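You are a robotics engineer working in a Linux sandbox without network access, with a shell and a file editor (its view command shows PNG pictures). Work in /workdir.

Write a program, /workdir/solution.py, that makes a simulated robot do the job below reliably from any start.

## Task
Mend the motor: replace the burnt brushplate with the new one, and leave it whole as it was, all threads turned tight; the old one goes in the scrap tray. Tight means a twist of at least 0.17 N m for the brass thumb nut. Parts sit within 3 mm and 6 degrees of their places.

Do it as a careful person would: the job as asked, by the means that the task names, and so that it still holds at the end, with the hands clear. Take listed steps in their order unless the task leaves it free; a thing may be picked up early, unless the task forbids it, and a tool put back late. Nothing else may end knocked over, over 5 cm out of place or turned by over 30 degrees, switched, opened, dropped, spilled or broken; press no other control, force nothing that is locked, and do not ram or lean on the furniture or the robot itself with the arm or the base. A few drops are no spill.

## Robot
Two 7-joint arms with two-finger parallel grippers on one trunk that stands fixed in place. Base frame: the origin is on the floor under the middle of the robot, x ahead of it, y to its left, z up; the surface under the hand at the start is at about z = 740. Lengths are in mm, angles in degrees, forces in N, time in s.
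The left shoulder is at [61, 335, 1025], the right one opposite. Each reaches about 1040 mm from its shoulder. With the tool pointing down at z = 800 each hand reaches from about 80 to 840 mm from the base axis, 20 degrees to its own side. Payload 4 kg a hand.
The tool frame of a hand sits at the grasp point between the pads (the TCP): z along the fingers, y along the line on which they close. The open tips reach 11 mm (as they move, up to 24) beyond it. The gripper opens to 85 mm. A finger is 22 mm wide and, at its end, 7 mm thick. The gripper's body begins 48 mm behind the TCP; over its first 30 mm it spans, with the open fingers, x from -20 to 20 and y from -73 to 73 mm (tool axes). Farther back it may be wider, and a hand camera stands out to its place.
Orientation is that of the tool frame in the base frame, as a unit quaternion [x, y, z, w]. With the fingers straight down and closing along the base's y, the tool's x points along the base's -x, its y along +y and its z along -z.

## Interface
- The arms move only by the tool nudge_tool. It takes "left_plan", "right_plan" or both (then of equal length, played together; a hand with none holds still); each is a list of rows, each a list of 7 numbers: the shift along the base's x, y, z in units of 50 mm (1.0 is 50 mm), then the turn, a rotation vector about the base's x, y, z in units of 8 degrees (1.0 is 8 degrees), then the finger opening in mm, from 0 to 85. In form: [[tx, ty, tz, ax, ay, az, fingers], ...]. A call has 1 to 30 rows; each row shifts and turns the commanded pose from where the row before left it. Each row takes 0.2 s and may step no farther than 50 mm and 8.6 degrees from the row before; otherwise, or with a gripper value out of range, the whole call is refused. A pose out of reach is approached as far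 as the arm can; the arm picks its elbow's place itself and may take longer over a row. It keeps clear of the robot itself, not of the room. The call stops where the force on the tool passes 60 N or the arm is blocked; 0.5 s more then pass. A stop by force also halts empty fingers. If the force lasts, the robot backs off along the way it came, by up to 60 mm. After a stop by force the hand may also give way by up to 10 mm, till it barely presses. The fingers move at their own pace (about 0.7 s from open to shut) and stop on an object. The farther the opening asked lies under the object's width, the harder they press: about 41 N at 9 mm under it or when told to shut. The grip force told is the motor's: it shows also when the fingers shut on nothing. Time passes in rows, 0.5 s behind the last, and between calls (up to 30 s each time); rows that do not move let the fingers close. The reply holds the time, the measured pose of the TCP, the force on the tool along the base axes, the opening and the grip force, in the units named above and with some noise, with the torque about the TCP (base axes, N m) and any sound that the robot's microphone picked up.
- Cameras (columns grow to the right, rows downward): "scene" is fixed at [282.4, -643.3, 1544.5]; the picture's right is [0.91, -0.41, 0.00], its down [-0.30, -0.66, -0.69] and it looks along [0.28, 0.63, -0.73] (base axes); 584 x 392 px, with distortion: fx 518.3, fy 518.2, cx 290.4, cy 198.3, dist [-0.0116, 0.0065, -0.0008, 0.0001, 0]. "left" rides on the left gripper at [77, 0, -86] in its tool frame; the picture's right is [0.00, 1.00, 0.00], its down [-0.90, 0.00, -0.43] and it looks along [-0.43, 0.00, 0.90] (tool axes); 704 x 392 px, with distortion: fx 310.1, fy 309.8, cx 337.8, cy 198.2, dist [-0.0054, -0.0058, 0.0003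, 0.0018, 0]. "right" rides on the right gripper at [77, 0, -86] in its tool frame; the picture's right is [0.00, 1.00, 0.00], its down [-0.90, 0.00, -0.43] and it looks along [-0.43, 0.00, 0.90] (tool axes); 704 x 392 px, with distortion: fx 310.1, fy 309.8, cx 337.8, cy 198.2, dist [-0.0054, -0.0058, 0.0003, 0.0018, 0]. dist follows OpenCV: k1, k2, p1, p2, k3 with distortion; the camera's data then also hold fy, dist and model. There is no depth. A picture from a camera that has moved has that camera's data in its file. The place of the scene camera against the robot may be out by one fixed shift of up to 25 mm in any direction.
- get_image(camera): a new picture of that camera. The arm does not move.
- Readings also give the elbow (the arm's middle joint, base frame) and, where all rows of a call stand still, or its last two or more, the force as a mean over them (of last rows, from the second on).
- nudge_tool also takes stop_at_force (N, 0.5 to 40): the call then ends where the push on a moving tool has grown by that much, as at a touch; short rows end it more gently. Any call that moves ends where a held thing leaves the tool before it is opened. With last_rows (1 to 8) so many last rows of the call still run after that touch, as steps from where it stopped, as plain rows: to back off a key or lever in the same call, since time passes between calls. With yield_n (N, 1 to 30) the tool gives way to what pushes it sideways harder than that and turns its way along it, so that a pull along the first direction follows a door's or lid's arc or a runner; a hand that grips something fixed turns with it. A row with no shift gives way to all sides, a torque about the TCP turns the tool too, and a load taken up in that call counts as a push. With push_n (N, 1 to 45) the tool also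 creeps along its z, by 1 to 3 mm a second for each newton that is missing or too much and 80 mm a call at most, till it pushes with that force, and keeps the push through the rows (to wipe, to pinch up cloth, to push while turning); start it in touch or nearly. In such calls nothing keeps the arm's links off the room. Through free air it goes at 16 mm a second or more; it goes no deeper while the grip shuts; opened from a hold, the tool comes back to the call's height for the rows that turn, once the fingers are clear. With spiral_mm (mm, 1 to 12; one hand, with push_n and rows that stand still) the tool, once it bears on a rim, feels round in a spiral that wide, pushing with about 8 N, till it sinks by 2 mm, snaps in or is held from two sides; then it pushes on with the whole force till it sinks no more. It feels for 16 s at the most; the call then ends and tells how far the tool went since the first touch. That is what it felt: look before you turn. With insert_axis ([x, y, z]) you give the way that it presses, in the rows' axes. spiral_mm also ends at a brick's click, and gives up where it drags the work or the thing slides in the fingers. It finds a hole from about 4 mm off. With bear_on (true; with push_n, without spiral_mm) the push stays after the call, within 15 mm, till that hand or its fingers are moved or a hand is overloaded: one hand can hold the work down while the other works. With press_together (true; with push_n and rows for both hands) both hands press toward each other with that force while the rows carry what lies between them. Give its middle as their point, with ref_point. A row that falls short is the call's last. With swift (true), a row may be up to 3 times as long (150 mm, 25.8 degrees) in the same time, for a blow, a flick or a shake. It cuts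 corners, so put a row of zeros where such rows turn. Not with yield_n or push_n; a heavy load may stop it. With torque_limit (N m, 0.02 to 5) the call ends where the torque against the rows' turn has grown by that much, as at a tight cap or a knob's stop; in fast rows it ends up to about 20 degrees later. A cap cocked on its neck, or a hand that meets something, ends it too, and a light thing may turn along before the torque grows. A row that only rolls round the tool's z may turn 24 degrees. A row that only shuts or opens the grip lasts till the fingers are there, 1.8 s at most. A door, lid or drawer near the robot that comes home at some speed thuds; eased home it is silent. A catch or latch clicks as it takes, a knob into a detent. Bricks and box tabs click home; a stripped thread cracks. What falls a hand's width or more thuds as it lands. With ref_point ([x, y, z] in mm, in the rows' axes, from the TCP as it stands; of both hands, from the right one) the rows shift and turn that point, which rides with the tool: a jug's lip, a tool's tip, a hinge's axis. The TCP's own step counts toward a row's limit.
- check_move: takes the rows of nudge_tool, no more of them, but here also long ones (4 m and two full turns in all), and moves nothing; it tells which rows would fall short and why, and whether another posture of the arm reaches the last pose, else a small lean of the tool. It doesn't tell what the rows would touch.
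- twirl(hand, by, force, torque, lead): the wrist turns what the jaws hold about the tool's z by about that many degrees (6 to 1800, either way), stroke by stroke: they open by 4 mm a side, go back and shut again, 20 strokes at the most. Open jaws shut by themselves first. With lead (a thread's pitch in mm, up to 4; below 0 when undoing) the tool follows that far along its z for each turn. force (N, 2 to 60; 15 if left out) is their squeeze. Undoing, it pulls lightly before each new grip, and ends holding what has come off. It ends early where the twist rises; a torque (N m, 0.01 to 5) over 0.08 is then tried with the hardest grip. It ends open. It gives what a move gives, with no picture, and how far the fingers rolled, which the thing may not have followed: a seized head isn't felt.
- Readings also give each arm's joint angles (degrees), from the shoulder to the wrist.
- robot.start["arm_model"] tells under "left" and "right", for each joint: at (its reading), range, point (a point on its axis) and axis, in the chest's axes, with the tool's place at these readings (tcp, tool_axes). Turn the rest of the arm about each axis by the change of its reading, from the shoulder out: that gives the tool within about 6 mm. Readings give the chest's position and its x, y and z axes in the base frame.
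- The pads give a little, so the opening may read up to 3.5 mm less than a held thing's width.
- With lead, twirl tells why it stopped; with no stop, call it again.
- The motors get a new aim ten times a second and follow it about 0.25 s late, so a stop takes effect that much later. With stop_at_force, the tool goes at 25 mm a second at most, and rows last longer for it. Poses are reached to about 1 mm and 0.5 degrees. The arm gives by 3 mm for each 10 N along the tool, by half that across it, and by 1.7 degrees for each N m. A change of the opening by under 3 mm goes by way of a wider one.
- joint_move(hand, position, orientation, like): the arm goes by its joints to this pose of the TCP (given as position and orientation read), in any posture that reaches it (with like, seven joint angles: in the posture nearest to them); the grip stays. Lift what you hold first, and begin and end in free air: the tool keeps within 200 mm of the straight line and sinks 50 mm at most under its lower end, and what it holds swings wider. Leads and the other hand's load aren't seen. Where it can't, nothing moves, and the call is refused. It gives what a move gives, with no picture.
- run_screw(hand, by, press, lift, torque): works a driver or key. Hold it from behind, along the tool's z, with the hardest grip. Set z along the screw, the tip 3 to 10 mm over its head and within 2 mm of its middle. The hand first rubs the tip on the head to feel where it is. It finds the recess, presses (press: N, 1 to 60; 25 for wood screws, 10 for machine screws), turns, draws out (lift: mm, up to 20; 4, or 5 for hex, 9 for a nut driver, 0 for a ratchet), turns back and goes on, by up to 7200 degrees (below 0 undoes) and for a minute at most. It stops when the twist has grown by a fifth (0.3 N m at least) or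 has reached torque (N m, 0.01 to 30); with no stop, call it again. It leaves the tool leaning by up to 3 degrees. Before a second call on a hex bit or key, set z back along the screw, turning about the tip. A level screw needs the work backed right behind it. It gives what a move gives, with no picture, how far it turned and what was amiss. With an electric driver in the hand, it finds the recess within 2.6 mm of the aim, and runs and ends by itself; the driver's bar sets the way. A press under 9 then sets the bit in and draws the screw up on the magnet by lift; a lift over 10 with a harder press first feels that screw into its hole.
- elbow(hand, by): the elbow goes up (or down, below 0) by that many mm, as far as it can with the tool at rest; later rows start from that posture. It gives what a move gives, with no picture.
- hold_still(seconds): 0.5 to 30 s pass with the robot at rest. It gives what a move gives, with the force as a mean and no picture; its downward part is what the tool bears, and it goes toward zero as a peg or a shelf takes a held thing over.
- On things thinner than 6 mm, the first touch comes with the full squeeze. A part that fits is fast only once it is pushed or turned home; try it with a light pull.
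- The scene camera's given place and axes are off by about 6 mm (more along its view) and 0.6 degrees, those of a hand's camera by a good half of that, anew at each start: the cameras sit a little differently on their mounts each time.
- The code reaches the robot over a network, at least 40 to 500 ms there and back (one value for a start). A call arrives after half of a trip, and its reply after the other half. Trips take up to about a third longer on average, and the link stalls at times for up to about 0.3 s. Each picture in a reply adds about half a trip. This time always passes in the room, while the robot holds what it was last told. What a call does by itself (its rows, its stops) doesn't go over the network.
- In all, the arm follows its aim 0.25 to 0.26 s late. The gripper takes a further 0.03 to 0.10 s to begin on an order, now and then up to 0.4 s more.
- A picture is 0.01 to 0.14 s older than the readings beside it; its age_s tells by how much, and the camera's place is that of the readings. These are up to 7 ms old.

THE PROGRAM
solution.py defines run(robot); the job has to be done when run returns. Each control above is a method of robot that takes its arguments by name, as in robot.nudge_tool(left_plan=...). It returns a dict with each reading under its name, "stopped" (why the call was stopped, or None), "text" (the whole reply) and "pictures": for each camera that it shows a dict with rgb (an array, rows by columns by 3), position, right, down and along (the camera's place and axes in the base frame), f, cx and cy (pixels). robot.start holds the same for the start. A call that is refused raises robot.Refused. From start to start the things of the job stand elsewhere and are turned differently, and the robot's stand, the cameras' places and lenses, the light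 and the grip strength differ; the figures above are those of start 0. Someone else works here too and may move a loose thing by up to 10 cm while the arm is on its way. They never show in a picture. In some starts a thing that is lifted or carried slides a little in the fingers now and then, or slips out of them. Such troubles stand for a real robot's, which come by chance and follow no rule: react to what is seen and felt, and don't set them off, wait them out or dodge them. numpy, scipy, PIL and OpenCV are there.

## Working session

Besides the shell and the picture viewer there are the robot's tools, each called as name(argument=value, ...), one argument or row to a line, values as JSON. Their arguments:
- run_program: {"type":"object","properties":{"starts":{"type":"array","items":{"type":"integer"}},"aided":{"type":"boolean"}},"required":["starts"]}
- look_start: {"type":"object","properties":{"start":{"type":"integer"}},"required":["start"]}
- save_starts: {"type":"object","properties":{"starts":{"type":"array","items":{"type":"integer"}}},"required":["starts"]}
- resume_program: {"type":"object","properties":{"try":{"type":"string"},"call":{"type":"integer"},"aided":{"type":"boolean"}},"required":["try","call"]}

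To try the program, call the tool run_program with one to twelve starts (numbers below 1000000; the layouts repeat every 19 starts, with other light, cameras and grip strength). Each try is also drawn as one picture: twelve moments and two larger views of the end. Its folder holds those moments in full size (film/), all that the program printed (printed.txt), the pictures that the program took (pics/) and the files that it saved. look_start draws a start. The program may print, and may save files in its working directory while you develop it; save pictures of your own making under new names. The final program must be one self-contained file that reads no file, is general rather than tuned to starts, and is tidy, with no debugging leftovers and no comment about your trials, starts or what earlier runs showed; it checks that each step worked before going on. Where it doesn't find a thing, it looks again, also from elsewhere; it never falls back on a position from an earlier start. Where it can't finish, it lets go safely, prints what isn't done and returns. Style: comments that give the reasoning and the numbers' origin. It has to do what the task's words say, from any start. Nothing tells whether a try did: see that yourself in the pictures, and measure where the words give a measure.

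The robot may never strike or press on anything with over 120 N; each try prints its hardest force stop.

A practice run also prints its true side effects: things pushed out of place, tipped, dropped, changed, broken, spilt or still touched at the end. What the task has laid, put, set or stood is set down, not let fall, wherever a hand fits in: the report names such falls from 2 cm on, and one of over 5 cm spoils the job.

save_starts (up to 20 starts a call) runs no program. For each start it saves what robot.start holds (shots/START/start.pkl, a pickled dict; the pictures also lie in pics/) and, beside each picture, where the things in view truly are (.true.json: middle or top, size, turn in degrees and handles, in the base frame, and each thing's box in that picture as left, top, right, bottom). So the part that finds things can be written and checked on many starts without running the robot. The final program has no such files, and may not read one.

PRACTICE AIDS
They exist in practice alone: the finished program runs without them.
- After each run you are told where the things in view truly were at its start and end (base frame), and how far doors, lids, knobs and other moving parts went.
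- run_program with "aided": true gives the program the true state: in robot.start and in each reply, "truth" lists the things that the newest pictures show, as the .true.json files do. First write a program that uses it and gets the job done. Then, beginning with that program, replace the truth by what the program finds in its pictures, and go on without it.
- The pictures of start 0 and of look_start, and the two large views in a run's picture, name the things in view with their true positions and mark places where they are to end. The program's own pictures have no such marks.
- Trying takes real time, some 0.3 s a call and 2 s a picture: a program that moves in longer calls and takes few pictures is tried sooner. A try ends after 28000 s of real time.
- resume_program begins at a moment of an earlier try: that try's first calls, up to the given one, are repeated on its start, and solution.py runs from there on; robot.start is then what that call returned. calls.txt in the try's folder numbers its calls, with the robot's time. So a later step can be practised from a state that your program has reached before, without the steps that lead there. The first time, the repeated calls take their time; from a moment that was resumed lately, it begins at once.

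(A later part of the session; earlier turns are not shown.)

```bash
cd /workdir && cat src/head.py src/arm.py
```

```text
"""Replaces the burnt brushplate of a motor that stands on the bench.

From the top the motor holds two brass thumb nuts, the cover, an insulating disc and the
brushplate, all threaded over two studs and the shaft. One arm takes them off and sets them
on the table, lays the burnt plate in the scrap tray and builds the motor up again round the
new one. The other arm only carries what lies out of the first one's reach.

The holes leave about a millimetre of play, less than a hand camera is off on its mount. So
the camera is first calibrated on the nuts, and each part is measured again in the fingers
before it goes down. Parts are found by fitting edge models of them to the pictures.

Lengths are in mm, angles in degrees, forces in N; places are in the base frame.
"""
import itertools
import re

import cv2
import numpy as np
from scipy.optimize import least_squares
from scipy.spatial.transform import Rotation


# --------------------------------------------------------------------------- arms

class Trouble(Exception):
    """A step did not work; the message says what was seen or felt."""


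def wrap(angle, period=360.0):
    return (angle + period / 2) % period - period / 2


def heading(degrees):
    return np.array([np.cos(np.radians(degrees)), np.sin(np.radians(degrees)), 0.0])


def bearing(vector):
    return np.degrees(np.arctan2(vector[1], vector[0]))


def up(mm):
    return np.array([0.0, 0.0, mm])


def at_height(point, z):
    return np.array([point[0], point[1], z], float)


def flat_distance(a, b):
    return float(np.hypot(a[0] - b[0], a[1] - b[1]))


FINGERS_DOWN = Rotation.from_quat([0, 1, 0, 0])


def attitude(yaw, pitch=0.0, roll=0.0):
    """Tool orientation. At yaw 0 the camera is on the robot's side of the hand;
    a positive pitch leans the fingertips away from the camera."""
    return Rotation.from_euler('ZYX', [yaw, -pitch, roll], degrees=True) * FINGERS_DOWN


def angles_of(orientation):
    return (orientation * FINGERS_DOWN.inv()).as_euler('ZYX', degrees=True) * [1, -1, 1]


def angles_near(orientation, yaw):
    """The same with the yaw counted on through whole turns, to lie near the given one."""
    angles = angles_of(orientation)
    angles[0] = yaw + wrap(angles[0] - yaw)
    return angles


def tip_reach(opening):
    """How far the fingertips stand out beyond the TCP (felt on a flat surface)."""
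    return float(np.interp(opening, [12, 25, 31, 50, 68, 85], [24.3, 23.8, 23.1, 20.9, 16.7, 10.6]))


class Arm:
    """One arm, steered by absolute poses. Rows count from the commanded pose, which each move
    misses by a new small error. Correcting a single miss would only carry it into the next
    move, so the commanded pose is tracked here and drawn towards the readings by degrees."""

    WRIST = 309.5       # wrist centre behind the TCP (arm model)
    SPAN = 728.0        # shoulder to wrist centre: 735 at full stretch, less a margin
    POSTURE = (14, 12, -25, 80, 5, 89, 145)     # elbow up, forearm inwards, fingers down
    FAST_MISS, SLOW_MISS = 1.4, 0.4     # scatter of the readings after a free and a feeling move

    def __init__(self, robot, name):
        self.robot, self.name = robot, name
        self.side = 1 if name == 'left' else -1
        self.shoulder = np.array([60.0, 335.0 * self.side, 1025.0])
        self.reply = robot.start
        self.opening = 85.0
        self.aim, self.doubt = self.position, self.FAST_MISS ** 2
        self.angles = angles_near(self.orientation, self.wound_yaw())
        self.model, self.stuck = robot.start['arm_model'][name], False
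        self.shifts, self.mount_fix, self.calibrated = [], np.zeros(6), False
        self.load = None        # the part between the fingers

    def read(self, key):
        return np.array(self.reply[f'{self.name}_{key}'], float)

    @property
    def position(self):
        return self.read('position')

    @property
    def orientation(self):
        return Rotation.from_quat(self.read('orientation'))

    @property
    def gap(self):
        return float(self.read('finger_gap'))

    @property
    def yaw(self):
        return self.angles[0]

    def carried(self, part):
        """The pose of the held part."""
        return Pose(self.position, self.orientation) * part.held

    def spare_reach(self, point, yaw=0.0, pitch=0.0):
        wrist = point - self.WRIST * attitude(yaw, pitch).apply([0, 0, 1])
        return self.SPAN - np.linalg.norm(wrist - self.shoulder)

    def within_reach(self, point):
        """The point, drawn in towards the shoulder as far as an upright hand needs it."""
        rise = point[2] + self.WRIST - self.shoulder[2]
        most = np.sqrt(self.SPAN ** 2 - rise ** 2)
        out = np.array(point, float) - at_height(self.shoulder, point[2])
        return point - out * max(0.0, 1 - most / np.linalg.norm(out))

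    def wound_yaw(self):
        """The hand's yaw as the last joint tells it, which reads about 170 at the arm's bearing."""
        return bearing(self.aim - self.shoulder) + self.side * (170 - self.read('joint angles')[6])

    def yaw_range(self, point):
        """Yaws that keep the last joint inside its +-175 degrees; the elbow gives way near the ends."""
        ends = bearing(point - self.shoulder) + self.side * np.array([6.0, 328.0])
        return ends.min(), ends.max()

    def unwound(self, yaw, point):
        """The same heading as a yaw inside the wrist's range, or None."""
        low, high = self.yaw_range(point)
        yaw = low + (yaw - low) % 360
        return yaw if yaw <= high else None

    def easy_yaw(self, point):
        """The yaw nearest to 'camera towards the robot' that the wrist allows."""
        return float(np.clip(0.0, *self.yaw_range(point)))

    def adopt_reading(self):
        self.aim, self.angles, self.doubt = self.position, angles_near(self.orientation, self.yaw), 1.0

    def track(self, scatter):
        """A Kalman step; `doubt` is the variance of the tracked pose, and grows with each move."""
        self.doubt += 0.15 ** 2
        gain = self.doubt / (self.doubt + scatter ** 2)
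        self.aim, self.doubt = self.aim + gain * (self.position - self.aim), self.doubt * (1 - gain)

    def plan(self, poses):
        """The rows that go through these (position, angles, opening) poses."""
        rows = []
        for (p0, a0, _), (p1, a1, opening) in zip([(self.aim, self.angles, None)] + poses, poses):
            turn = (attitude(*a1) * attitude(*a0).inv()).as_rotvec(degrees=True)
            rows.append([float(x) for x in (*np.round((p1 - p0) / 50, 9), *np.round(turn / 8, 9), opening)])
        return {self.name + '_plan': rows}

    def play(self, poses, **options):
        """Goes through the poses, one a row. Returns why it stopped early, or None."""
        for first in range(0, len(poses), 30):
            batch = poses[first:first + 30]
            path = [(self.aim, self.angles, self.opening)] + batch
            self.reply = self.robot.nudge_tool(**self.plan(batch), **options)
            stopped = self.reply['stopped']
            row = re.search(r'row (\d+)', stopped or '')
            last = min(int(row.group(1)), len(batch)) if row else len(batch)
            self.aim, self.angles, self.opening = path[last]
            if not stopped:
                continue
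            # The reply tells where the commanded pose is left: on the row's line, or at the reading.
            step = self.aim - path[last - 1][0]
            if "row's line" in stopped and step.any():
                self.aim = self.aim + step * ((self.position - self.aim) @ step) / (step @ step)
            else:
                self.adopt_reading()
            return stopped.split(';')[0]
        return None

    def line(self, to=None, yaw=None, pitch=0.0, roll=0.0, opening=None, step=45.0):
        """Poses of a straight move; without a yaw the orientation stays."""
        to = self.aim if to is None else np.array(to, float)
        angles = self.angles if yaw is None else np.array([yaw, pitch, roll], float)
        count = int(np.ceil(max(1.0, np.linalg.norm(to - self.aim) / step,
                                np.abs(angles - self.angles).sum() / 8.4)))
        return [(self.aim + (to - self.aim) * k, self.angles + (angles - self.angles) * k,
                 self.opening if opening is None else opening) for k in np.arange(1, count + 1) / count]

    def can_go(self, points, angles):
        poses = [(point, angles, self.opening) for point in points]
        return 'fall short' not in self.robot.check_move(**self.plan(poses))['text']

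    def go(self, to=None, yaw=None, pitch=0.0, roll=0.0, opening=None, step=45.0):
        """A move through free air, checked against the readings."""
        poses = self.line(to, yaw, pitch, roll, opening, step)
        goal, angles, opening = poses[-1]
        for _ in range(3):
            stopped = self.play(poses + poses[-1:])
            if stopped:
                raise Trouble(f'{self.name} arm {stopped}')
            askew = np.degrees((self.orientation * attitude(*angles).inv()).magnitude())
            if np.linalg.norm(self.position - goal) < 5 * self.FAST_MISS and askew < 2:
                self.track(self.FAST_MISS)
                return
            self.rest(2)
            self.adopt_reading()
            if np.linalg.norm(self.read('wrist_force')) > 10:
                raise Trouble(f'{self.name} arm meets something at {np.round(self.position)}')
            poses = self.line(goal, *angles, opening, step)
        self.stuck = True
        raise Trouble(f'{self.name} arm does not reach {np.round(goal)}')

    def is_contorted(self):
        """With the shoulder turned over backwards, the first joint runs into its end on the way
        inwards. After leaning, the wrist may come back flipped: the last joint is then half a turn out."""
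        first, second = self.read('joint angles')[:2]
        return self.stuck or abs(first) > 100 or second < -5 or abs(self.yaw - self.wound_yaw()) > 60

    def tool_at(self, joints):
        """The tool's pose at these joint angles, by the arm model."""
        model = self.model
        tool = Pose(model['tcp'], Rotation.from_matrix(np.transpose(model['tool_axes'])))
        for point, axis, change in list(zip(model['point'], model['axis'], joints - model['at']))[::-1]:
            turn = Rotation.from_rotvec(np.multiply(axis, change), degrees=True)
            tool = Pose(point - turn.apply(point), turn) * tool
        return Pose(self.reply['chest position'], Rotation.from_matrix(np.transpose(self.reply['chest axes']))) * tool

    def unwind(self):
        """Goes into the usual posture. A flipped wrist follows the upper joints, and turns over
        while it is nearly straight. The steps are small, since wide swings would be refused."""
        now, usual = self.read('joint angles'), self.POSTURE
        turn_over = [[*usual[:4], *now[4:]], [*usual[:4], now[4], -10, now[6]], [*usual[:5], 10, usual[6]]]
        way = np.array([now, *(turn_over if now[5] < 0 else []), usual])
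        for a, b in zip(way, way[1:]):
            for joints in np.linspace(a, b, int(np.abs(b - a).max() / 45) + 2)[1:]:
                tool = self.tool_at(joints)
                self.reply = self.robot.joint_move(hand=self.name, position=tool.origin.tolist(),
                                                   orientation=tool.turn.as_quat().tolist(), like=joints.tolist())
                self.adopt_reading()
        self.angles, self.stuck = angles_near(self.orientation, self.wound_yaw()), False

    def rest(self, rows=2, opening=None):
        """Stands still; the reply's force is then a mean."""
        self.play([(self.aim, self.angles, self.opening if opening is None else opening)] * rows)

    def feel(self, to, force, step=2.0):
        """A slow straight move that ends at a touch. Tells whether there was one."""
        stopped = self.play(self.line(to, step=step), stop_at_force=force)
        if stopped and 'force' not in stopped:
            raise Trouble(f'{self.name} arm {stopped}')
        if np.linalg.norm(self.read('wrist_force')) < 2.5:      # more would bend the arm
            self.track(self.SLOW_MISS)
        return bool(stopped)

    def twirl(self, by, torque):
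        """Turns a nut with the hardest grip, and ends open. Tells whether the torque was reached."""
        self.reply = self.robot.twirl(hand=self.name, by=by, force=40, torque=torque, lead=float(np.sign(by)) * PITCH)
        self.adopt_reading()
        self.opening = self.gap
        return 'rose to the torque' in self.reply['text']

    def view(self, picture):
        """A picture of this hand's camera, in the frame of the arm's readings. The camera's
        given place differs from these by a fixed shift, which each picture measures anew."""
        self.shifts.append(self.position - tool_by_camera(picture).origin)
        return View(picture, self.gap, np.mean(self.shifts, axis=0), self.mount_fix)

    def look(self):
        return self.view(self.robot.get_image(camera=self.name)['pictures'][self.name])

    def calibrate(self, views, sightings, marks, pose):
        """Fits the camera's mount to the pixels at which the same marks, of a part at a known
        height, were seen with the hand at several yaws. Returns the part's pose."""
        shift = np.mean(self.shifts, axis=0)
        views = [View(view.source, None, shift) for view in views]
        # The mount is good to about 3 mm and 0.4 degrees, a mark to about 0.2 pixels.
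        prior = 0.2 / np.array([3, 3, 5, 0.4, 0.4, 0.4])

        def misfit(x):
            place = pose.nudged([x[6], x[7], 0, 0, 0, x[8]])
            for view in views:
                view.correct(x[:6])
            gaps = [view.project(place(marks)) - pixels for view, pixels in zip(views, sightings)]
            return np.concatenate([x[:6] * prior, np.ravel(gaps)])

        best = least_squares(misfit, least_squares(misfit, np.zeros(9)).x, loss='soft_l1', f_scale=0.5)
        if np.percentile(np.abs(best.fun[6:]), 80) > 1.0:
            raise Trouble(f'the pictures of the {self.name} camera disagree')
        self.mount_fix, self.calibrated = best.x[:6], True
        return pose.nudged([best.x[6], best.x[7], 0, 0, 0, best.x[8]])
```

```bash
cd /workdir && cat src/vision.py src/parts.py
```

```text
# ------------------------------------------------------------------------- vision

LEVEL, UPSIDE_DOWN = Rotation.identity(), Rotation.from_euler('y', 180, degrees=True)


class Pose:
    """A frame: a part's has its origin in the middle of its underside."""

    def __init__(self, origin, turn=None, yaw=0.0):
        self.origin = np.array(origin, float)
        self.turn = Rotation.from_euler('z', yaw, degrees=True) if turn is None else turn

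    def __call__(self, points):
        return self.turn.apply(points) + self.origin

    def __mul__(self, other):
        return Pose(self(other.origin), self.turn * other.turn)

    def inverse(self):
        return Pose(-self.turn.inv().apply(self.origin), self.turn.inv())

    def nudged(self, step):
        """Shifted (mm) and turned about its origin (degrees), along the base's axes."""
        return Pose(self.origin + step[:3], Rotation.from_rotvec(step[3:], degrees=True) * self.turn)

    @property
    def axis(self):
        return self.turn.apply([0, 0, 1])

    @property
    def tilt(self):
        return float(np.degrees(np.arccos(np.clip(self.axis[2], -1, 1))))

    @property
    def yaw(self):
        return float(wrap(bearing(self.turn.apply([0, 1, 0])) - 90))


class Shape:
    """A part as the edges that it shows: upright cylinders (x, y, radius, bottom, top),
    which also hide what is behind them, holes (x, y, radius, z) and straight lines."""

    def __init__(self, drums, holes=(), lines=()):
        self.drums, self.holes, self.lines = list(drums), list(holes), list(lines)
        self.radius = max(np.hypot(x, y) + r for x, y, r, _, _ in self.drums)
        self.height = max([drum[4] for drum in self.drums] + [end[2] for line in self.lines for end in line])

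    def edges(self, eye):
        """Points and directions of the edges that an eye (in the part's frame) can see."""
        points, directions = [], []
        circles = self.holes + [(x, y, r, z) for x, y, r, *ends in self.drums for z in ends]
        for x, y, r, z in circles:
            a = np.linspace(0, 2 * np.pi, int(20 + 1.6 * r), endpoint=False)
            points.append(np.column_stack([x + r * np.cos(a), y + r * np.sin(a), z + 0 * a]))
            directions.append(np.column_stack([-np.sin(a), np.cos(a), 0 * a]))
        lines = list(self.lines)
        for x, y, r, bottom, top in self.drums:
            aside = np.degrees(np.arccos(min(1.0, r / flat_distance(eye, (x, y)))))
            for sign in (-1, 1):
                limb = r * heading(bearing(eye - [x, y, 0]) + sign * aside) + [x, y, 0]
                lines.append((limb + up(bottom), limb + up(top)))
        for a, b in np.array(lines, float):
            count = int(np.linalg.norm(b - a) / 2.5)
            points.append(a + np.outer((np.arange(count) + 0.5) / max(count, 1), b - a))
            directions.append(np.tile((b - a) / np.linalg.norm(b - a), (count, 1)))
        points, directions = np.vstack(points), np.vstack(directions)
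        seen = ~self.hides(points, eye)
        return points[seen], directions[seen]

    def hides(self, points, eye, margin=-0.3):
        """Which points have one of the cylinders between them and the eye."""
        hidden = np.zeros(len(points), bool)
        ray = eye - points
        rise = np.where(np.abs(ray[:, 2]) < 1e-6, 1e-6, ray[:, 2])
        for x, y, r, bottom, top in self.drums:
            ends = np.sort([(z - points[:, 2]) / rise for z in (bottom - margin, top + margin)], axis=0)
            first, last = np.clip(ends, 0, 1)
            out = points[:, :2] - [x, y]
            nearest = np.clip(-(out * ray[:, :2]).sum(1) / (ray[:, :2] ** 2).sum(1), first, last)
            hidden |= (last > first) & (np.hypot(*(out + nearest[:, None] * ray[:, :2]).T) < r + margin)
        return hidden


def best_fit(fits):
    """Of (pose, support) pairs, the one with the most support."""
    return max(fits, key=lambda found: found[1], default=(None, 0.0))


def sample(image, pixels):
    pixels = pixels.astype(np.float32)
    return cv2.remap(image, pixels[..., 0], pixels[..., 1], cv2.INTER_LINEAR)


def camera_axes(picture):
    return np.array([picture[key] for key in ('right', 'down', 'along')], float)


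def tool_by_camera(picture):
    """The tool frame that a hand camera's given place implies (mount data from the manual)."""
    axes = np.array([[0, -0.903, -0.43], [1, 0, 0], [0, -0.43, 0.903]]) @ camera_axes(picture)
    return Pose(picture['position'] - np.array([77, 0, -86]) @ axes, Rotation.from_matrix(axes.T))


class View:
    """A picture with its camera. For a hand camera, `gap` is the finger opening, `shift` takes
    the given place into the frame of the arm's readings, and `fix` corrects the mount: place
    (mm) and axes (degrees), along the camera's own axes."""

    def __init__(self, picture, gap=None, shift=np.zeros(3), fix=np.zeros(6)):
        self.source, self.picture = picture, dict(picture, position=picture['position'] + shift)
        self.given = camera_axes(picture)
        self.correct(fix)
        rgb = np.asarray(picture['rgb'], np.float32)
        # The grey table fills most of the upper half: it gives the white balance.
        upper = rgb[:len(rgb) * 3 // 5].reshape(-1, 3)
        upper = upper[upper.sum(1) >= np.percentile(upper.sum(1), 40)]
        self.colour = cv2.GaussianBlur(rgb / np.median(upper, axis=0), (0, 0), 0.7)
        self.slopes = [cv2.Sobel(self.colour, cv2.CV_32F, dx, 1 - dx, scale=1 / 8) for dx in (1, 0)]
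        self.usable = np.zeros(rgb.shape[:2], np.uint8)
        self.usable[3:-3, 3:-3] = 1
        if gap is not None:
            self.blank_fingers(gap)

    def correct(self, fix):
        self.eye = self.picture['position'] + fix[:3] @ self.given
        self.axes = Rotation.from_rotvec(fix[3:], degrees=True).as_matrix() @ self.given

    def project(self, points):
        p = self.picture
        q = (points - self.eye) @ self.axes.T
        depth = np.maximum(q[..., 2], 1.0)
        x, y = np.clip(q[..., 0] / depth, -2, 2), np.clip(q[..., 1] / depth, -2, 2)
        k1, k2, p1, p2, k3 = p.get('dist', np.zeros(5))
        r2 = x * x + y * y
        radial = 1 + r2 * (k1 + r2 * (k2 + r2 * k3))
        u = x * radial + 2 * p1 * x * y + p2 * (r2 + 2 * x * x)
        v = y * radial + 2 * p2 * x * y + p1 * (r2 + 2 * y * y)
        return np.stack([p['f'] * u + p['cx'], p.get('fy', p['f']) * v + p['cy']], axis=-1)

    def blank_fingers(self, gap):
        """Each finger is a pad (22 mm wide, 7 thick) on a linkage that widens upwards."""
        self.tool = tool_by_camera(self.picture)
        tip, inner = tip_reach(gap), gap / 2
        pad = [(x, y, z) for x in (-11.5, 11.5) for y, z in
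               ((inner, tip), (inner + 8, tip), (inner, tip - 60), (inner + 16, tip - 20), (inner + 16, tip - 60))]
        link = [(x, y, z) for x in (-16, 16) for y, z in
                ((inner + 3, tip - 38), (inner + 27, tip - 40), (inner + 3, -60), (70, -48), (70, -70))]
        for side in (-1, 1):
            for corners in (pad, link):
                pixels = self.project(self.tool(np.array(corners) * [1, side, 1]))
                hull = cv2.convexHull(np.round(pixels).astype(np.int32))
                cv2.fillConvexPoly(self.usable, hull, 0)
                cv2.polylines(self.usable, [hull], True, 0, 5)

    def shows(self, pixels):
        return sample(self.usable, pixels) > 0

    def outline(self, shape, pose, others=()):
        """A shape's visible edge points: in its own frame, as pixels, and their normals."""
        points, directions = shape.edges(pose.inverse()(self.eye))
        pixels = self.project(pose(points))
        along = self.project(pose(points + 0.1 * directions)) - pixels
        normals = along[:, ::-1] * [1, -1] / np.maximum(np.hypot(*along.T), 1e-9)[:, None]
        seen = self.shows(pixels[None])[0]
        for other, place in others:
            back = place.inverse()
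            seen &= ~other.hides(back(pose(points)), back(self.eye), margin=1.0)
        return points[seen], pixels[seen], normals[seen]

    def colours(self, points):
        """Colours at the points that the picture shows."""
        pixels = self.project(np.reshape(points, (1, -1, 3)))
        return sample(self.colour, pixels)[self.shows(pixels)]

    def plan(self, centre, span, cell=1.0, lean=LEVEL):
        """A square of a plane through `centre`: its points, their colours, and which show."""
        steps = np.arange(-span, span + cell / 2, cell)
        points = np.stack(np.meshgrid(steps, steps, indexing='ij'), -1) @ lean.as_matrix().T[:2] + centre
        pixels = self.project(points)
        return points, sample(self.colour, pixels), self.shows(pixels)

    def snap(self, pixels, normals, reach):
        """For each point the offset along its normal to the best edge, and its weight."""
        offsets = np.arange(-reach - 1, reach + 1.01, 0.5)
        sx, sy = (sample(slope, pixels[:, None] + offsets[:, None] * normals[:, None]) for slope in self.slopes)
        across = ((sx * normals[:, :1, None] + sy * normals[:, 1:, None]) ** 2).mean(-1)
        square = (across / ((sx * sx + sy * sy).mean(-1) + 1e-12))[:, 1:-1]    # 1 where the edge runs as expected
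        before, here, after = np.sqrt([across[:, :-2], across[:, 1:-1], across[:, 2:]])
        merit = np.sqrt(here) * square * ((here >= before) & (here > after)) * np.exp(-(offsets[1:-1] / reach) ** 2)
        best = np.arange(len(pixels)), merit.argmax(1)
        bend = np.minimum(before[best] - 2 * here[best] + after[best], -1e-9)
        offset = offsets[1:-1][best[1]] + np.clip(0.25 * (before[best] - after[best]) / bend, -0.5, 0.5)
        clear = np.clip((here[best] - FAINT) / (CLEAR - FAINT), 0, 1)
        return offset, (merit[best] > 0) * clear * np.clip((square[best] - 0.6) / 0.3, 0, 1)

    def matches(self, shape, pose, others=()):
        """For each visible edge point, from 0 to 1, how clearly an edge shows within a pixel of it."""
        points, pixels, normals = self.outline(shape, pose, others)
        if len(points) < 25:
            return np.zeros(25)
        offset, weight = self.snap(pixels, normals, 2)
        return np.sqrt(weight) * (np.abs(offset) < 1.0)

    def fit(self, shape, pose, slack, others=(), reaches=(5, 3, 2, 2)):
        """The fitted pose and its support: the share of its edge points that were found."""
        pose = fit_edges([self], shape, pose, slack, others, reaches)
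        return pose, float(self.matches(shape, pose, others).mean())

    def ring_scores(self, centre, span, radius, cell, lean):
        """The points of a plane near `centre`, and how well a circle of this radius shows round each."""
        points, colour, shown = self.plan(centre, span + radius + 3 * cell, cell, lean)
        colour = cv2.GaussianBlur(colour, (0, 0), 0.8)
        gx, gy = np.gradient(colour, axis=(0, 1))
        xx, yy, xy = (gx * gx).mean(-1), (gy * gy).mean(-1), (gx * gy).mean(-1)
        scale = cv2.erode(shown.astype(np.uint8), np.ones((5, 5))) / (xx + yy + (2 * FAINT) ** 2)
        x, y = np.mgrid[(slice(-int(radius / cell) - 3, int(radius / cell) + 4),) * 2]
        ring, twice = np.exp(-(np.hypot(x, y) - radius / cell) ** 2 / 1.5), 2 * np.arctan2(y, x)
        return points, (cv2.filter2D(((xx - yy) * scale).astype(np.float32), -1, ring * np.cos(twice))
                        + cv2.filter2D((2 * xy * scale).astype(np.float32), -1, ring * np.sin(twice))) / ring.sum()

    def patches(self, centre, span, tint, least, cell=2.0, bridge=3):
        """Points of each patch of a colour, of at least that many square mm, on a level plane.
        Gaps of less than `bridge` cells count as part of it."""
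        points, colour, shown = self.plan(centre, span, cell)
        mask = (has_tint(colour, tint) & shown).astype(np.uint8)
        mask = cv2.morphologyEx(mask, cv2.MORPH_CLOSE, np.ones((bridge, bridge)))
        count, labels, stats, _ = cv2.connectedComponentsWithStats(mask)
        return [points[labels == k] for k in range(1, count) if stats[k, cv2.CC_STAT_AREA] * cell ** 2 >= least]


def find_circles(views, centre, span, radius, count=6, cell=1.0, lean=LEVEL):
    """(middle, score) of the circles of this radius that show best on a plane, near `centre`."""
    points, scores = zip(*(view.ring_scores(centre, span, radius, cell, lean) for view in views))
    points, score = points[0], np.mean(scores, axis=0)
    peaks = ((score == cv2.dilate(score, np.ones((7, 7)))) & (score > 0.15)
             & (np.linalg.norm(points - centre, axis=-1) <= span))
    return sorted(zip(points[peaks], score[peaks]), key=lambda peak: -peak[1])[:count]


def fit_edges(views, shape, pose, slack, others, reaches):
    """Moves a pose till the shape's edges lie on the pictures'. `slack` tells how far it is likely
    to be off: x, y, z in mm, then the turns about them in degrees. In each round the edges are
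    looked for up to one of the `reaches` (pixels) away. `others` are shapes that may hide it."""
    slack, step = np.array(slack, float), np.zeros(6)
    for reach in reaches:
        stiffness, pull = np.eye(6), -step
        for view in views:
            points, pixels, normals = view.outline(shape, pose.nudged(step * slack), others)
            if len(points) < 25:
                continue
            offset, weight = view.snap(pixels, normals, reach)
            # Points far from their edge may have caught another one, so they count less.
            weight = np.sqrt(weight / (1 + (offset / (0.3 * reach)) ** 2))
            moved = [view.project(pose.nudged((step + 0.01 * k) * slack)(points)) - pixels for k in np.eye(6)]
            slopes = (np.array(moved) * normals).sum(-1).T * weight[:, None] / 0.01
            stiffness, pull = stiffness + slopes.T @ slopes, pull + slopes.T @ (offset * weight)
        step = step + np.linalg.solve(stiffness, pull)
    return pose.nudged(step * slack)


FAINT, CLEAR = 0.006, 0.035     # colour slopes (table greys a pixel) of its mottling and of a clear edge

# Ranges of red/green, blue/green and brightness, the table being (1, 1, 1).
TINTS = {'red': ((2.1, 99), (0.55, 1.6), (0.15, 9)), 'orange': ((1.42, 2.1), (0, 0.82), (0.2, 9)),
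         'brass': ((1.02, 1.47), (0, 0.66), (0.12, 9)), 'blue': ((0, 0.82), (1.14, 9), (0.12, 9)),
         'cream': ((0.95, 1.15), (0.78, 1.02), (0.95, 9)), 'grey': ((0.85, 1.15), (0.86, 1.22), (0.4, 9)),
         'black': ((0.7, 1.5), (0.6, 1.4), (0, 0.48)), 'glare': ((0.8, 1.3), (0, 1.2), (1.15, 9)),
         'pink': ((1.28, 99), (0.76, 1.6), (0.15, 9))}


def has_tint(colour, tint):
    green = np.maximum(colour[..., 1], 1e-3)
    measures = colour[..., 0] / green, colour[..., 2] / green, colour.mean(-1)
    return np.all([(low <= m) & (m <= high) for m, (low, high) in zip(measures, TINTS[tint])], axis=0)
# -------------------------------------------------------------------------- parts
# Sizes were measured in the hand camera's pictures and by touch. Each part's own frame is
# as it sits in the motor: the studs on y, the plate's red block on -x.

STUDS = (-38.0, 38.0)
BOSS_TOP, NUT_TOP = 110.6, 123.0        # over the table
PITCH, THREAD = 1.0, 6.0                # a nut has six turns to go


def rectangle(direction, inner, outer, half_width, z):
    out, side = heading(direction), half_width * heading(direction + 90)
    corners = [r * out + s * side + up(z) for r, s in ((inner, -1), (outer, -1), (outer, 1), (inner, 1))]
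    return list(zip(corners, corners[1:] + corners[:1]))


def ring_points(radius, z):
    return np.array([radius * heading(a) + up(z) for a in range(0, 360, 15)])


NUT = Shape([(0, 0, 7.0, 1.2, 15), (0, 0, 12.2, 15, 26)], [(0, 0, 3.18, 26), (0, 0, 3.18, 0)])
COVER = Shape([(0, 0, 50.45, 0, 24.7), (0, 0, 17.7, 24.7, 38.6)],
              [(0, y, 3.5, 24.7) for y in STUDS] + [(0, 0, 47.4, 0)])
DISC = Shape([(0, 0, 31, 0, 1.4), (0, 0, 9.9, 1.4, 10)], [(0, 0, 5.8, 10), (0, 0, 5.6, 0)])
PLATE = Shape([(0, 0, 44.2, 0, 3.0)],
              [(0, y, radius, z) for y, radius in zip((0, *STUDS), (15, 3.4, 3.4)) for z in (0, 3.0)],
              [line for a in (45, 135, 225, 315) for line in rectangle(a, 17.9, 33.7, 5.95, 15.2)]
              + rectangle(180, 31.9, 41.7, 7.75, 12.1))
BODY = Shape([(0, 0, 50, 0, 72)])


class Part:
    """What all loose parts share. The class attributes of each kind are:
    rim (radius and height of its plainest circle), face (points of its main colour), tints,
    width (between the pads), opening (to get round it), hold (TCP over its underside),
    grips (yaws of the hand against its own), seat (its underside over the table, in the
    motor), entry (how far over its seat it meets the studs or the shaft), yaw_slack (0 if
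    it is round) and least_support (the share of its edges that a true find shows)."""

    def __init__(self, name, pose, home=None):
        self.name, self.pose, self.home = name, pose, home
        self.held = None        # its pose in the tool frame while it is held
        self.lost = False       # if so, its pose is only where to begin looking
        self.fell = False       # it slipped out or was knocked, and has not been set down since

    @property
    def clearance(self):
        """How far the open hand draws back from the grip to be 6 mm clear of it."""
        return self.shape.height + tip_reach(self.opening) + 6 - self.hold

    def coloured(self, view, pose):
        colours = view.colours(pose(self.face))
        return len(colours) >= 8 and np.any([has_tint(colours, tint) for tint in self.tints], axis=0).mean() > 0.45

    def guesses(self, view, origin):
        """Poses at this place, with the yaws that the picture suggests."""
        return [Pose(origin, yaw=self.pose.yaw)]

    def settle(self, view, guess, others):
        """Fits a guess that rests on its level. A camera may be off by 10 mm along its view, so
        the height is left free, and then put right along the line of sight."""
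        pose, support = view.fit(self.shape, guess, [3, 3, 2, 0, 0, 10 if guess.tilt else self.yaw_slack], others)
        sunk, ray = guess.origin[2] - pose.origin[2], pose(up(self.rim[1])) - view.eye
        return pose.nudged([*ray * sunk / ray[2], 0, 0, 0]), support - 0.01 * abs(sunk)

    def search(self, view, near, span, others=()):
        """(pose, support) of each such part that rests on the level of `near`, within `span` of it."""
        radius, z = self.rim
        finds = []
        for centre, _ in find_circles([view], near + up(z), span, radius):
            if not self.coloured(view, Pose(centre - up(z))):
                continue
            level = best_fit(self.settle(view, guess, others) for guess in self.guesses(view, centre - up(z)))
            # It may lean on something, but only a clearly better fit tells so.
            pose, support = view.fit(self.shape, level[0], [3, 3, 3, 8, 8, self.yaw_slack], others, (7, 5, 3, 2, 2))
            finds.append((pose, support - 0.1) if pose.tilt > 4 and support - 0.1 > level[1] else level)
        return [found for found in finds if found[1] >= self.least_support]

    def seated(self, view):
        """Its home pose if the picture shows it sitting there, else None."""
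        pose, support = view.fit(self.shape, self.home, [2, 2, 3, 0, 0, 0], reaches=(3, 2, 2))
        shift = pose.origin - self.home.origin
        sits = support > 0.45 and np.hypot(*shift[:2]) < 2.0 and abs(shift[2]) < 2.0
        return self.home if sits and self.coloured(view, self.home) else None

    def is_home(self):
        askew = self.yaw_slack and abs(wrap(self.pose.yaw - self.home.yaw)) > 6
        return np.linalg.norm(self.pose.origin - self.home.origin) < 2.5 and self.pose.tilt < 4 and not askew


class Nut(Part):
    shape, rim, face, tints = NUT, (12.25, 26), ring_points(8, 26), ('brass', 'glare')
    width, opening, hold, grips = 24.5, 38.0, 36.0, range(0, 360, 30)
    seat, entry, yaw_slack, least_support = 97.0, 10.0, 0, 0.5
    head = up(20.5)     # the middle of its knurled head
    # How it can come to rest after a fall, as tilt and height of its origin: on the edges of
    # both shank and head, on the head's side, or upside down.
    fallen = ((70.5, 6.6), (90.0, 12.2), (180.0, 26.0))

    def fit_fallen(self, view, patch, others):
        """The fallen pose for a brass patch. Its edges are dull, so its silhouette counts as much."""
        middle = patch.mean(0)
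        around, _, shown = view.plan(middle, 40)
        around, ray = around[shown], view.eye - middle

        def covered(pose, points):
            return points[NUT.hides(pose.inverse()(points), pose.inverse()(view.eye), margin=0.0)]

        def overlap(pose):
            both = len(covered(pose, patch))
            return both / (len(covered(pose, around)) + len(patch) - both)

        guesses = []
        for tilt, z in self.fallen:
            for yaw in range(0, 360, 12 if tilt < 180 else 360):
                turn = Rotation.from_euler('ZY', [yaw, tilt], degrees=True)
                pose = Pose(at_height(middle + ray * 11 / ray[2] - turn.apply(up(17)), middle[2] + z), turn)
                guesses.append(Pose(pose.origin + middle - np.vstack([covered(pose, around), middle]).mean(0), turn))
        fits = [self.settle(view, guess, others) for guess in sorted(guesses, key=overlap)[-5:]]
        return best_fit((pose, (support + overlap(pose)) / 2) for pose, support in fits)

    def search(self, view, near, span, others=()):
        # Streaks of glare, up to 8 mm wide, cross a lying nut.
        patches = view.patches(near, span + 40, 'brass', 250, cell=1.0, bridge=9)
        fallen = [self.fit_fallen(view, patch, others) for patch in patches if np.ptp(patch, axis=0).max() < 70]
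        return super().search(view, near, span, others) + [found for found in fallen if found[1] > 0.55]

    @property
    def raised(self):
        return self.pose.origin[2] - self.home.origin[2]

    def put_on_stud(self, raised):
        self.pose = Pose(self.home(up(np.clip(raised, 0, THREAD))))

    def on_stud(self):
        aside = flat_distance(self.pose.origin, self.home.origin)
        return aside < 4 and self.raised < THREAD + 2 and self.pose.tilt < 10


class Flat(Part):
    """The parts that are threaded on. One that falls across the motor's edge may come to rest
    leaning or upside down. `any_grips` then lists the yaws that hold it at all, and `underside`
    tells how it is gripped from below (see Underside)."""

    any_grips = range(0, 360, 15)
    leans = [LEVEL] + [Rotation.from_rotvec(tilt * heading(direction), degrees=True)
                       for tilt in (12, 24, 36) for direction in range(0, 360, 720 // tilt)]

    def tumbled(self, views, near, span, leans, others):
        """(pose, merit) of the part either way up, its rim within `span` of `near` and 30 mm of
        that level. The merit counts the edge points that are found against those that are not,
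        so the side that explains more of the pictures wins; a true find has 0.6 to 2."""
        radius, z = self.rim

        def merit(pose):
            return np.mean([(view.matches(self.shape, pose, others) - 0.3).sum() for view in views]) / (2 * radius)

        def fitted(pose, yaw_slack):
            pose = fit_edges(views, self.shape, pose, [5, 5, 8, 12, 12, yaw_slack], others, (7, 5, 3, 2, 2))
            return pose, merit(pose)

        rims = [(Pose(centre, lean), score) for lean in leans for height in range(-30, 31, 6)
                for centre, score in find_circles(views, near + up(height), span, radius, 3, 2.0, lean)]
        rims = (rim for rim, _ in sorted(rims, key=lambda found: -found[1])
                if any(self.coloured(view, rim * Pose(up(-z))) for view in views))
        rims, finds = list(itertools.islice(rims, 12)), []
        for side in (Pose(up(-z)), Pose(up(0), UPSIDE_DOWN)):
            pose = best_fit(fitted(rim * side, 0) for rim in rims)[0]
            if pose:
                pose = max((pose * Pose(up(0), yaw=yaw) for yaw in range(0, 360, 4)), key=merit)
                # The cover's inner and outer rims can be taken for each other, at another height.
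                finds += [fitted(pose.nudged([0, 0, rise, 0, 0, 0]), self.yaw_slack) for rise in (-5, 0, 5)]
        return best_fit(finds)


class Underside(Part):
    """A flat part that lies on its face, as a thing to be gripped `offset` mm from its axis.
    Its frame is that of the grip, with z up."""

    grips = any_grips = (0, 180)

    def __init__(self, part, turn):
        self.width, self.opening, self.hold, offset = part.underside
        self.shape, self.seat, self.entry = part.shape, part.seat, part.entry
        self.frame = Pose(up(part.shape.height), UPSIDE_DOWN) * Pose(offset * heading(turn + 90), yaw=turn)
        super().__init__(part.name, part.pose * self.frame)
        self.fell = True


class Cover(Flat):
    shape, rim, face, tints = COVER, (50.45, 24.7), ring_points(30, 24.7), ('grey',)
    # Held by the boss, the fingers square to the studs: both holes then stay in view.
    width, opening, hold, grips = 36.0, 54.0, 49.0, (-90, 90)
    seat, entry, yaw_slack, least_support = 72.0, 14.0, 4, 0.45
    underside = 4.5, 26.0, 49.0, 48.5       # by the wall of the cup

    def guesses(self, view, origin):
        """The two holes are the darkest places on their circle."""
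        yaws = self.pose.yaw + np.arange(-90, 90, 1.5)
        holes = np.array([[origin + y * heading(a + 90) + up(24.7) for y in STUDS] for a in yaws])
        pixels = view.project(holes)
        dark = np.where(view.shows(pixels), sample(view.colour, pixels).mean(-1), 0.8).sum(1)
        return [Pose(origin, yaw=yaws[cv2.blur(dark[:, None], (1, 3)).argmin()])]


class Disc(Flat):
    shape, rim, face, tints = DISC, (31.0, 1.4), ring_points(22, 1.4), ('cream',)
    width, opening, hold, grips = 20.0, 36.0, 26.5, (-90, 90)
    seat, entry, yaw_slack, least_support = 90.0, 17.0, 0, 0.5
    underside = 62.0, 78.0, 20.8, 0.0       # across the rim


class Plate(Flat):
    shape, rim, face, tints = PLATE, (44.2, 3.0), ring_points(40.5, 3.0), ('orange',)
    # Held by the outer faces of two opposite brush holders.
    width, opening, hold, grips = 68.0, 80.0, 21.2, (-135, -45, 45, 135)
    seat, entry, yaw_slack, least_support = 75.0, 32.0, 5, 0.45
    any_grips = grips
    underside = 34.0, 47.6, 29.0, 27.2      # one finger in the middle hole, between two brushes

    def guesses(self, view, origin):
        """The red block is the reddest place on its circle."""
        yaws = np.arange(0, 360, 3.0)
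        block = np.array([[origin - 36 * heading(a + b) + up(12) for b in (-9, -3, 3, 9)] for a in yaws])
        red, green, blue = np.moveaxis(sample(view.colour, view.project(block)), -1, 0)
        redness = np.minimum(red / np.maximum(green, 0.02), 2.6) * (blue > 0.7 * green)
        return [Pose(origin, yaw=yaws[redness.sum(1).argmax()] + turn) for turn in (-5, 0, 5)]

    def marked(self, view, pose):
        """Whether the red block shows where this pose has it."""
        return has_tint(view.colours(pose(ring_points(2.5, 12) - [36, 0, 0])), 'pink').sum() > 12

    def seated(self, view):
        return super().seated(view) if self.marked(view, self.home) else None


class BurntPlate(Plate):
    """Black on the black motor, it shows there by little but its red block."""
    tints, least_support = ('black',), 0.25

    def search(self, view, near, span, others=()):
        return [(pose, support) for pose, support in super().search(view, near, span, others)
                if support > 0.7 or self.marked(view, pose)]

    def seated(self, view):
        ways = (self.home * Pose([0, 0, 0], yaw=turn) for turn in (0, 180))
        return next((way for way in ways if self.coloured(view, way) and self.marked(view, way)), None)
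```

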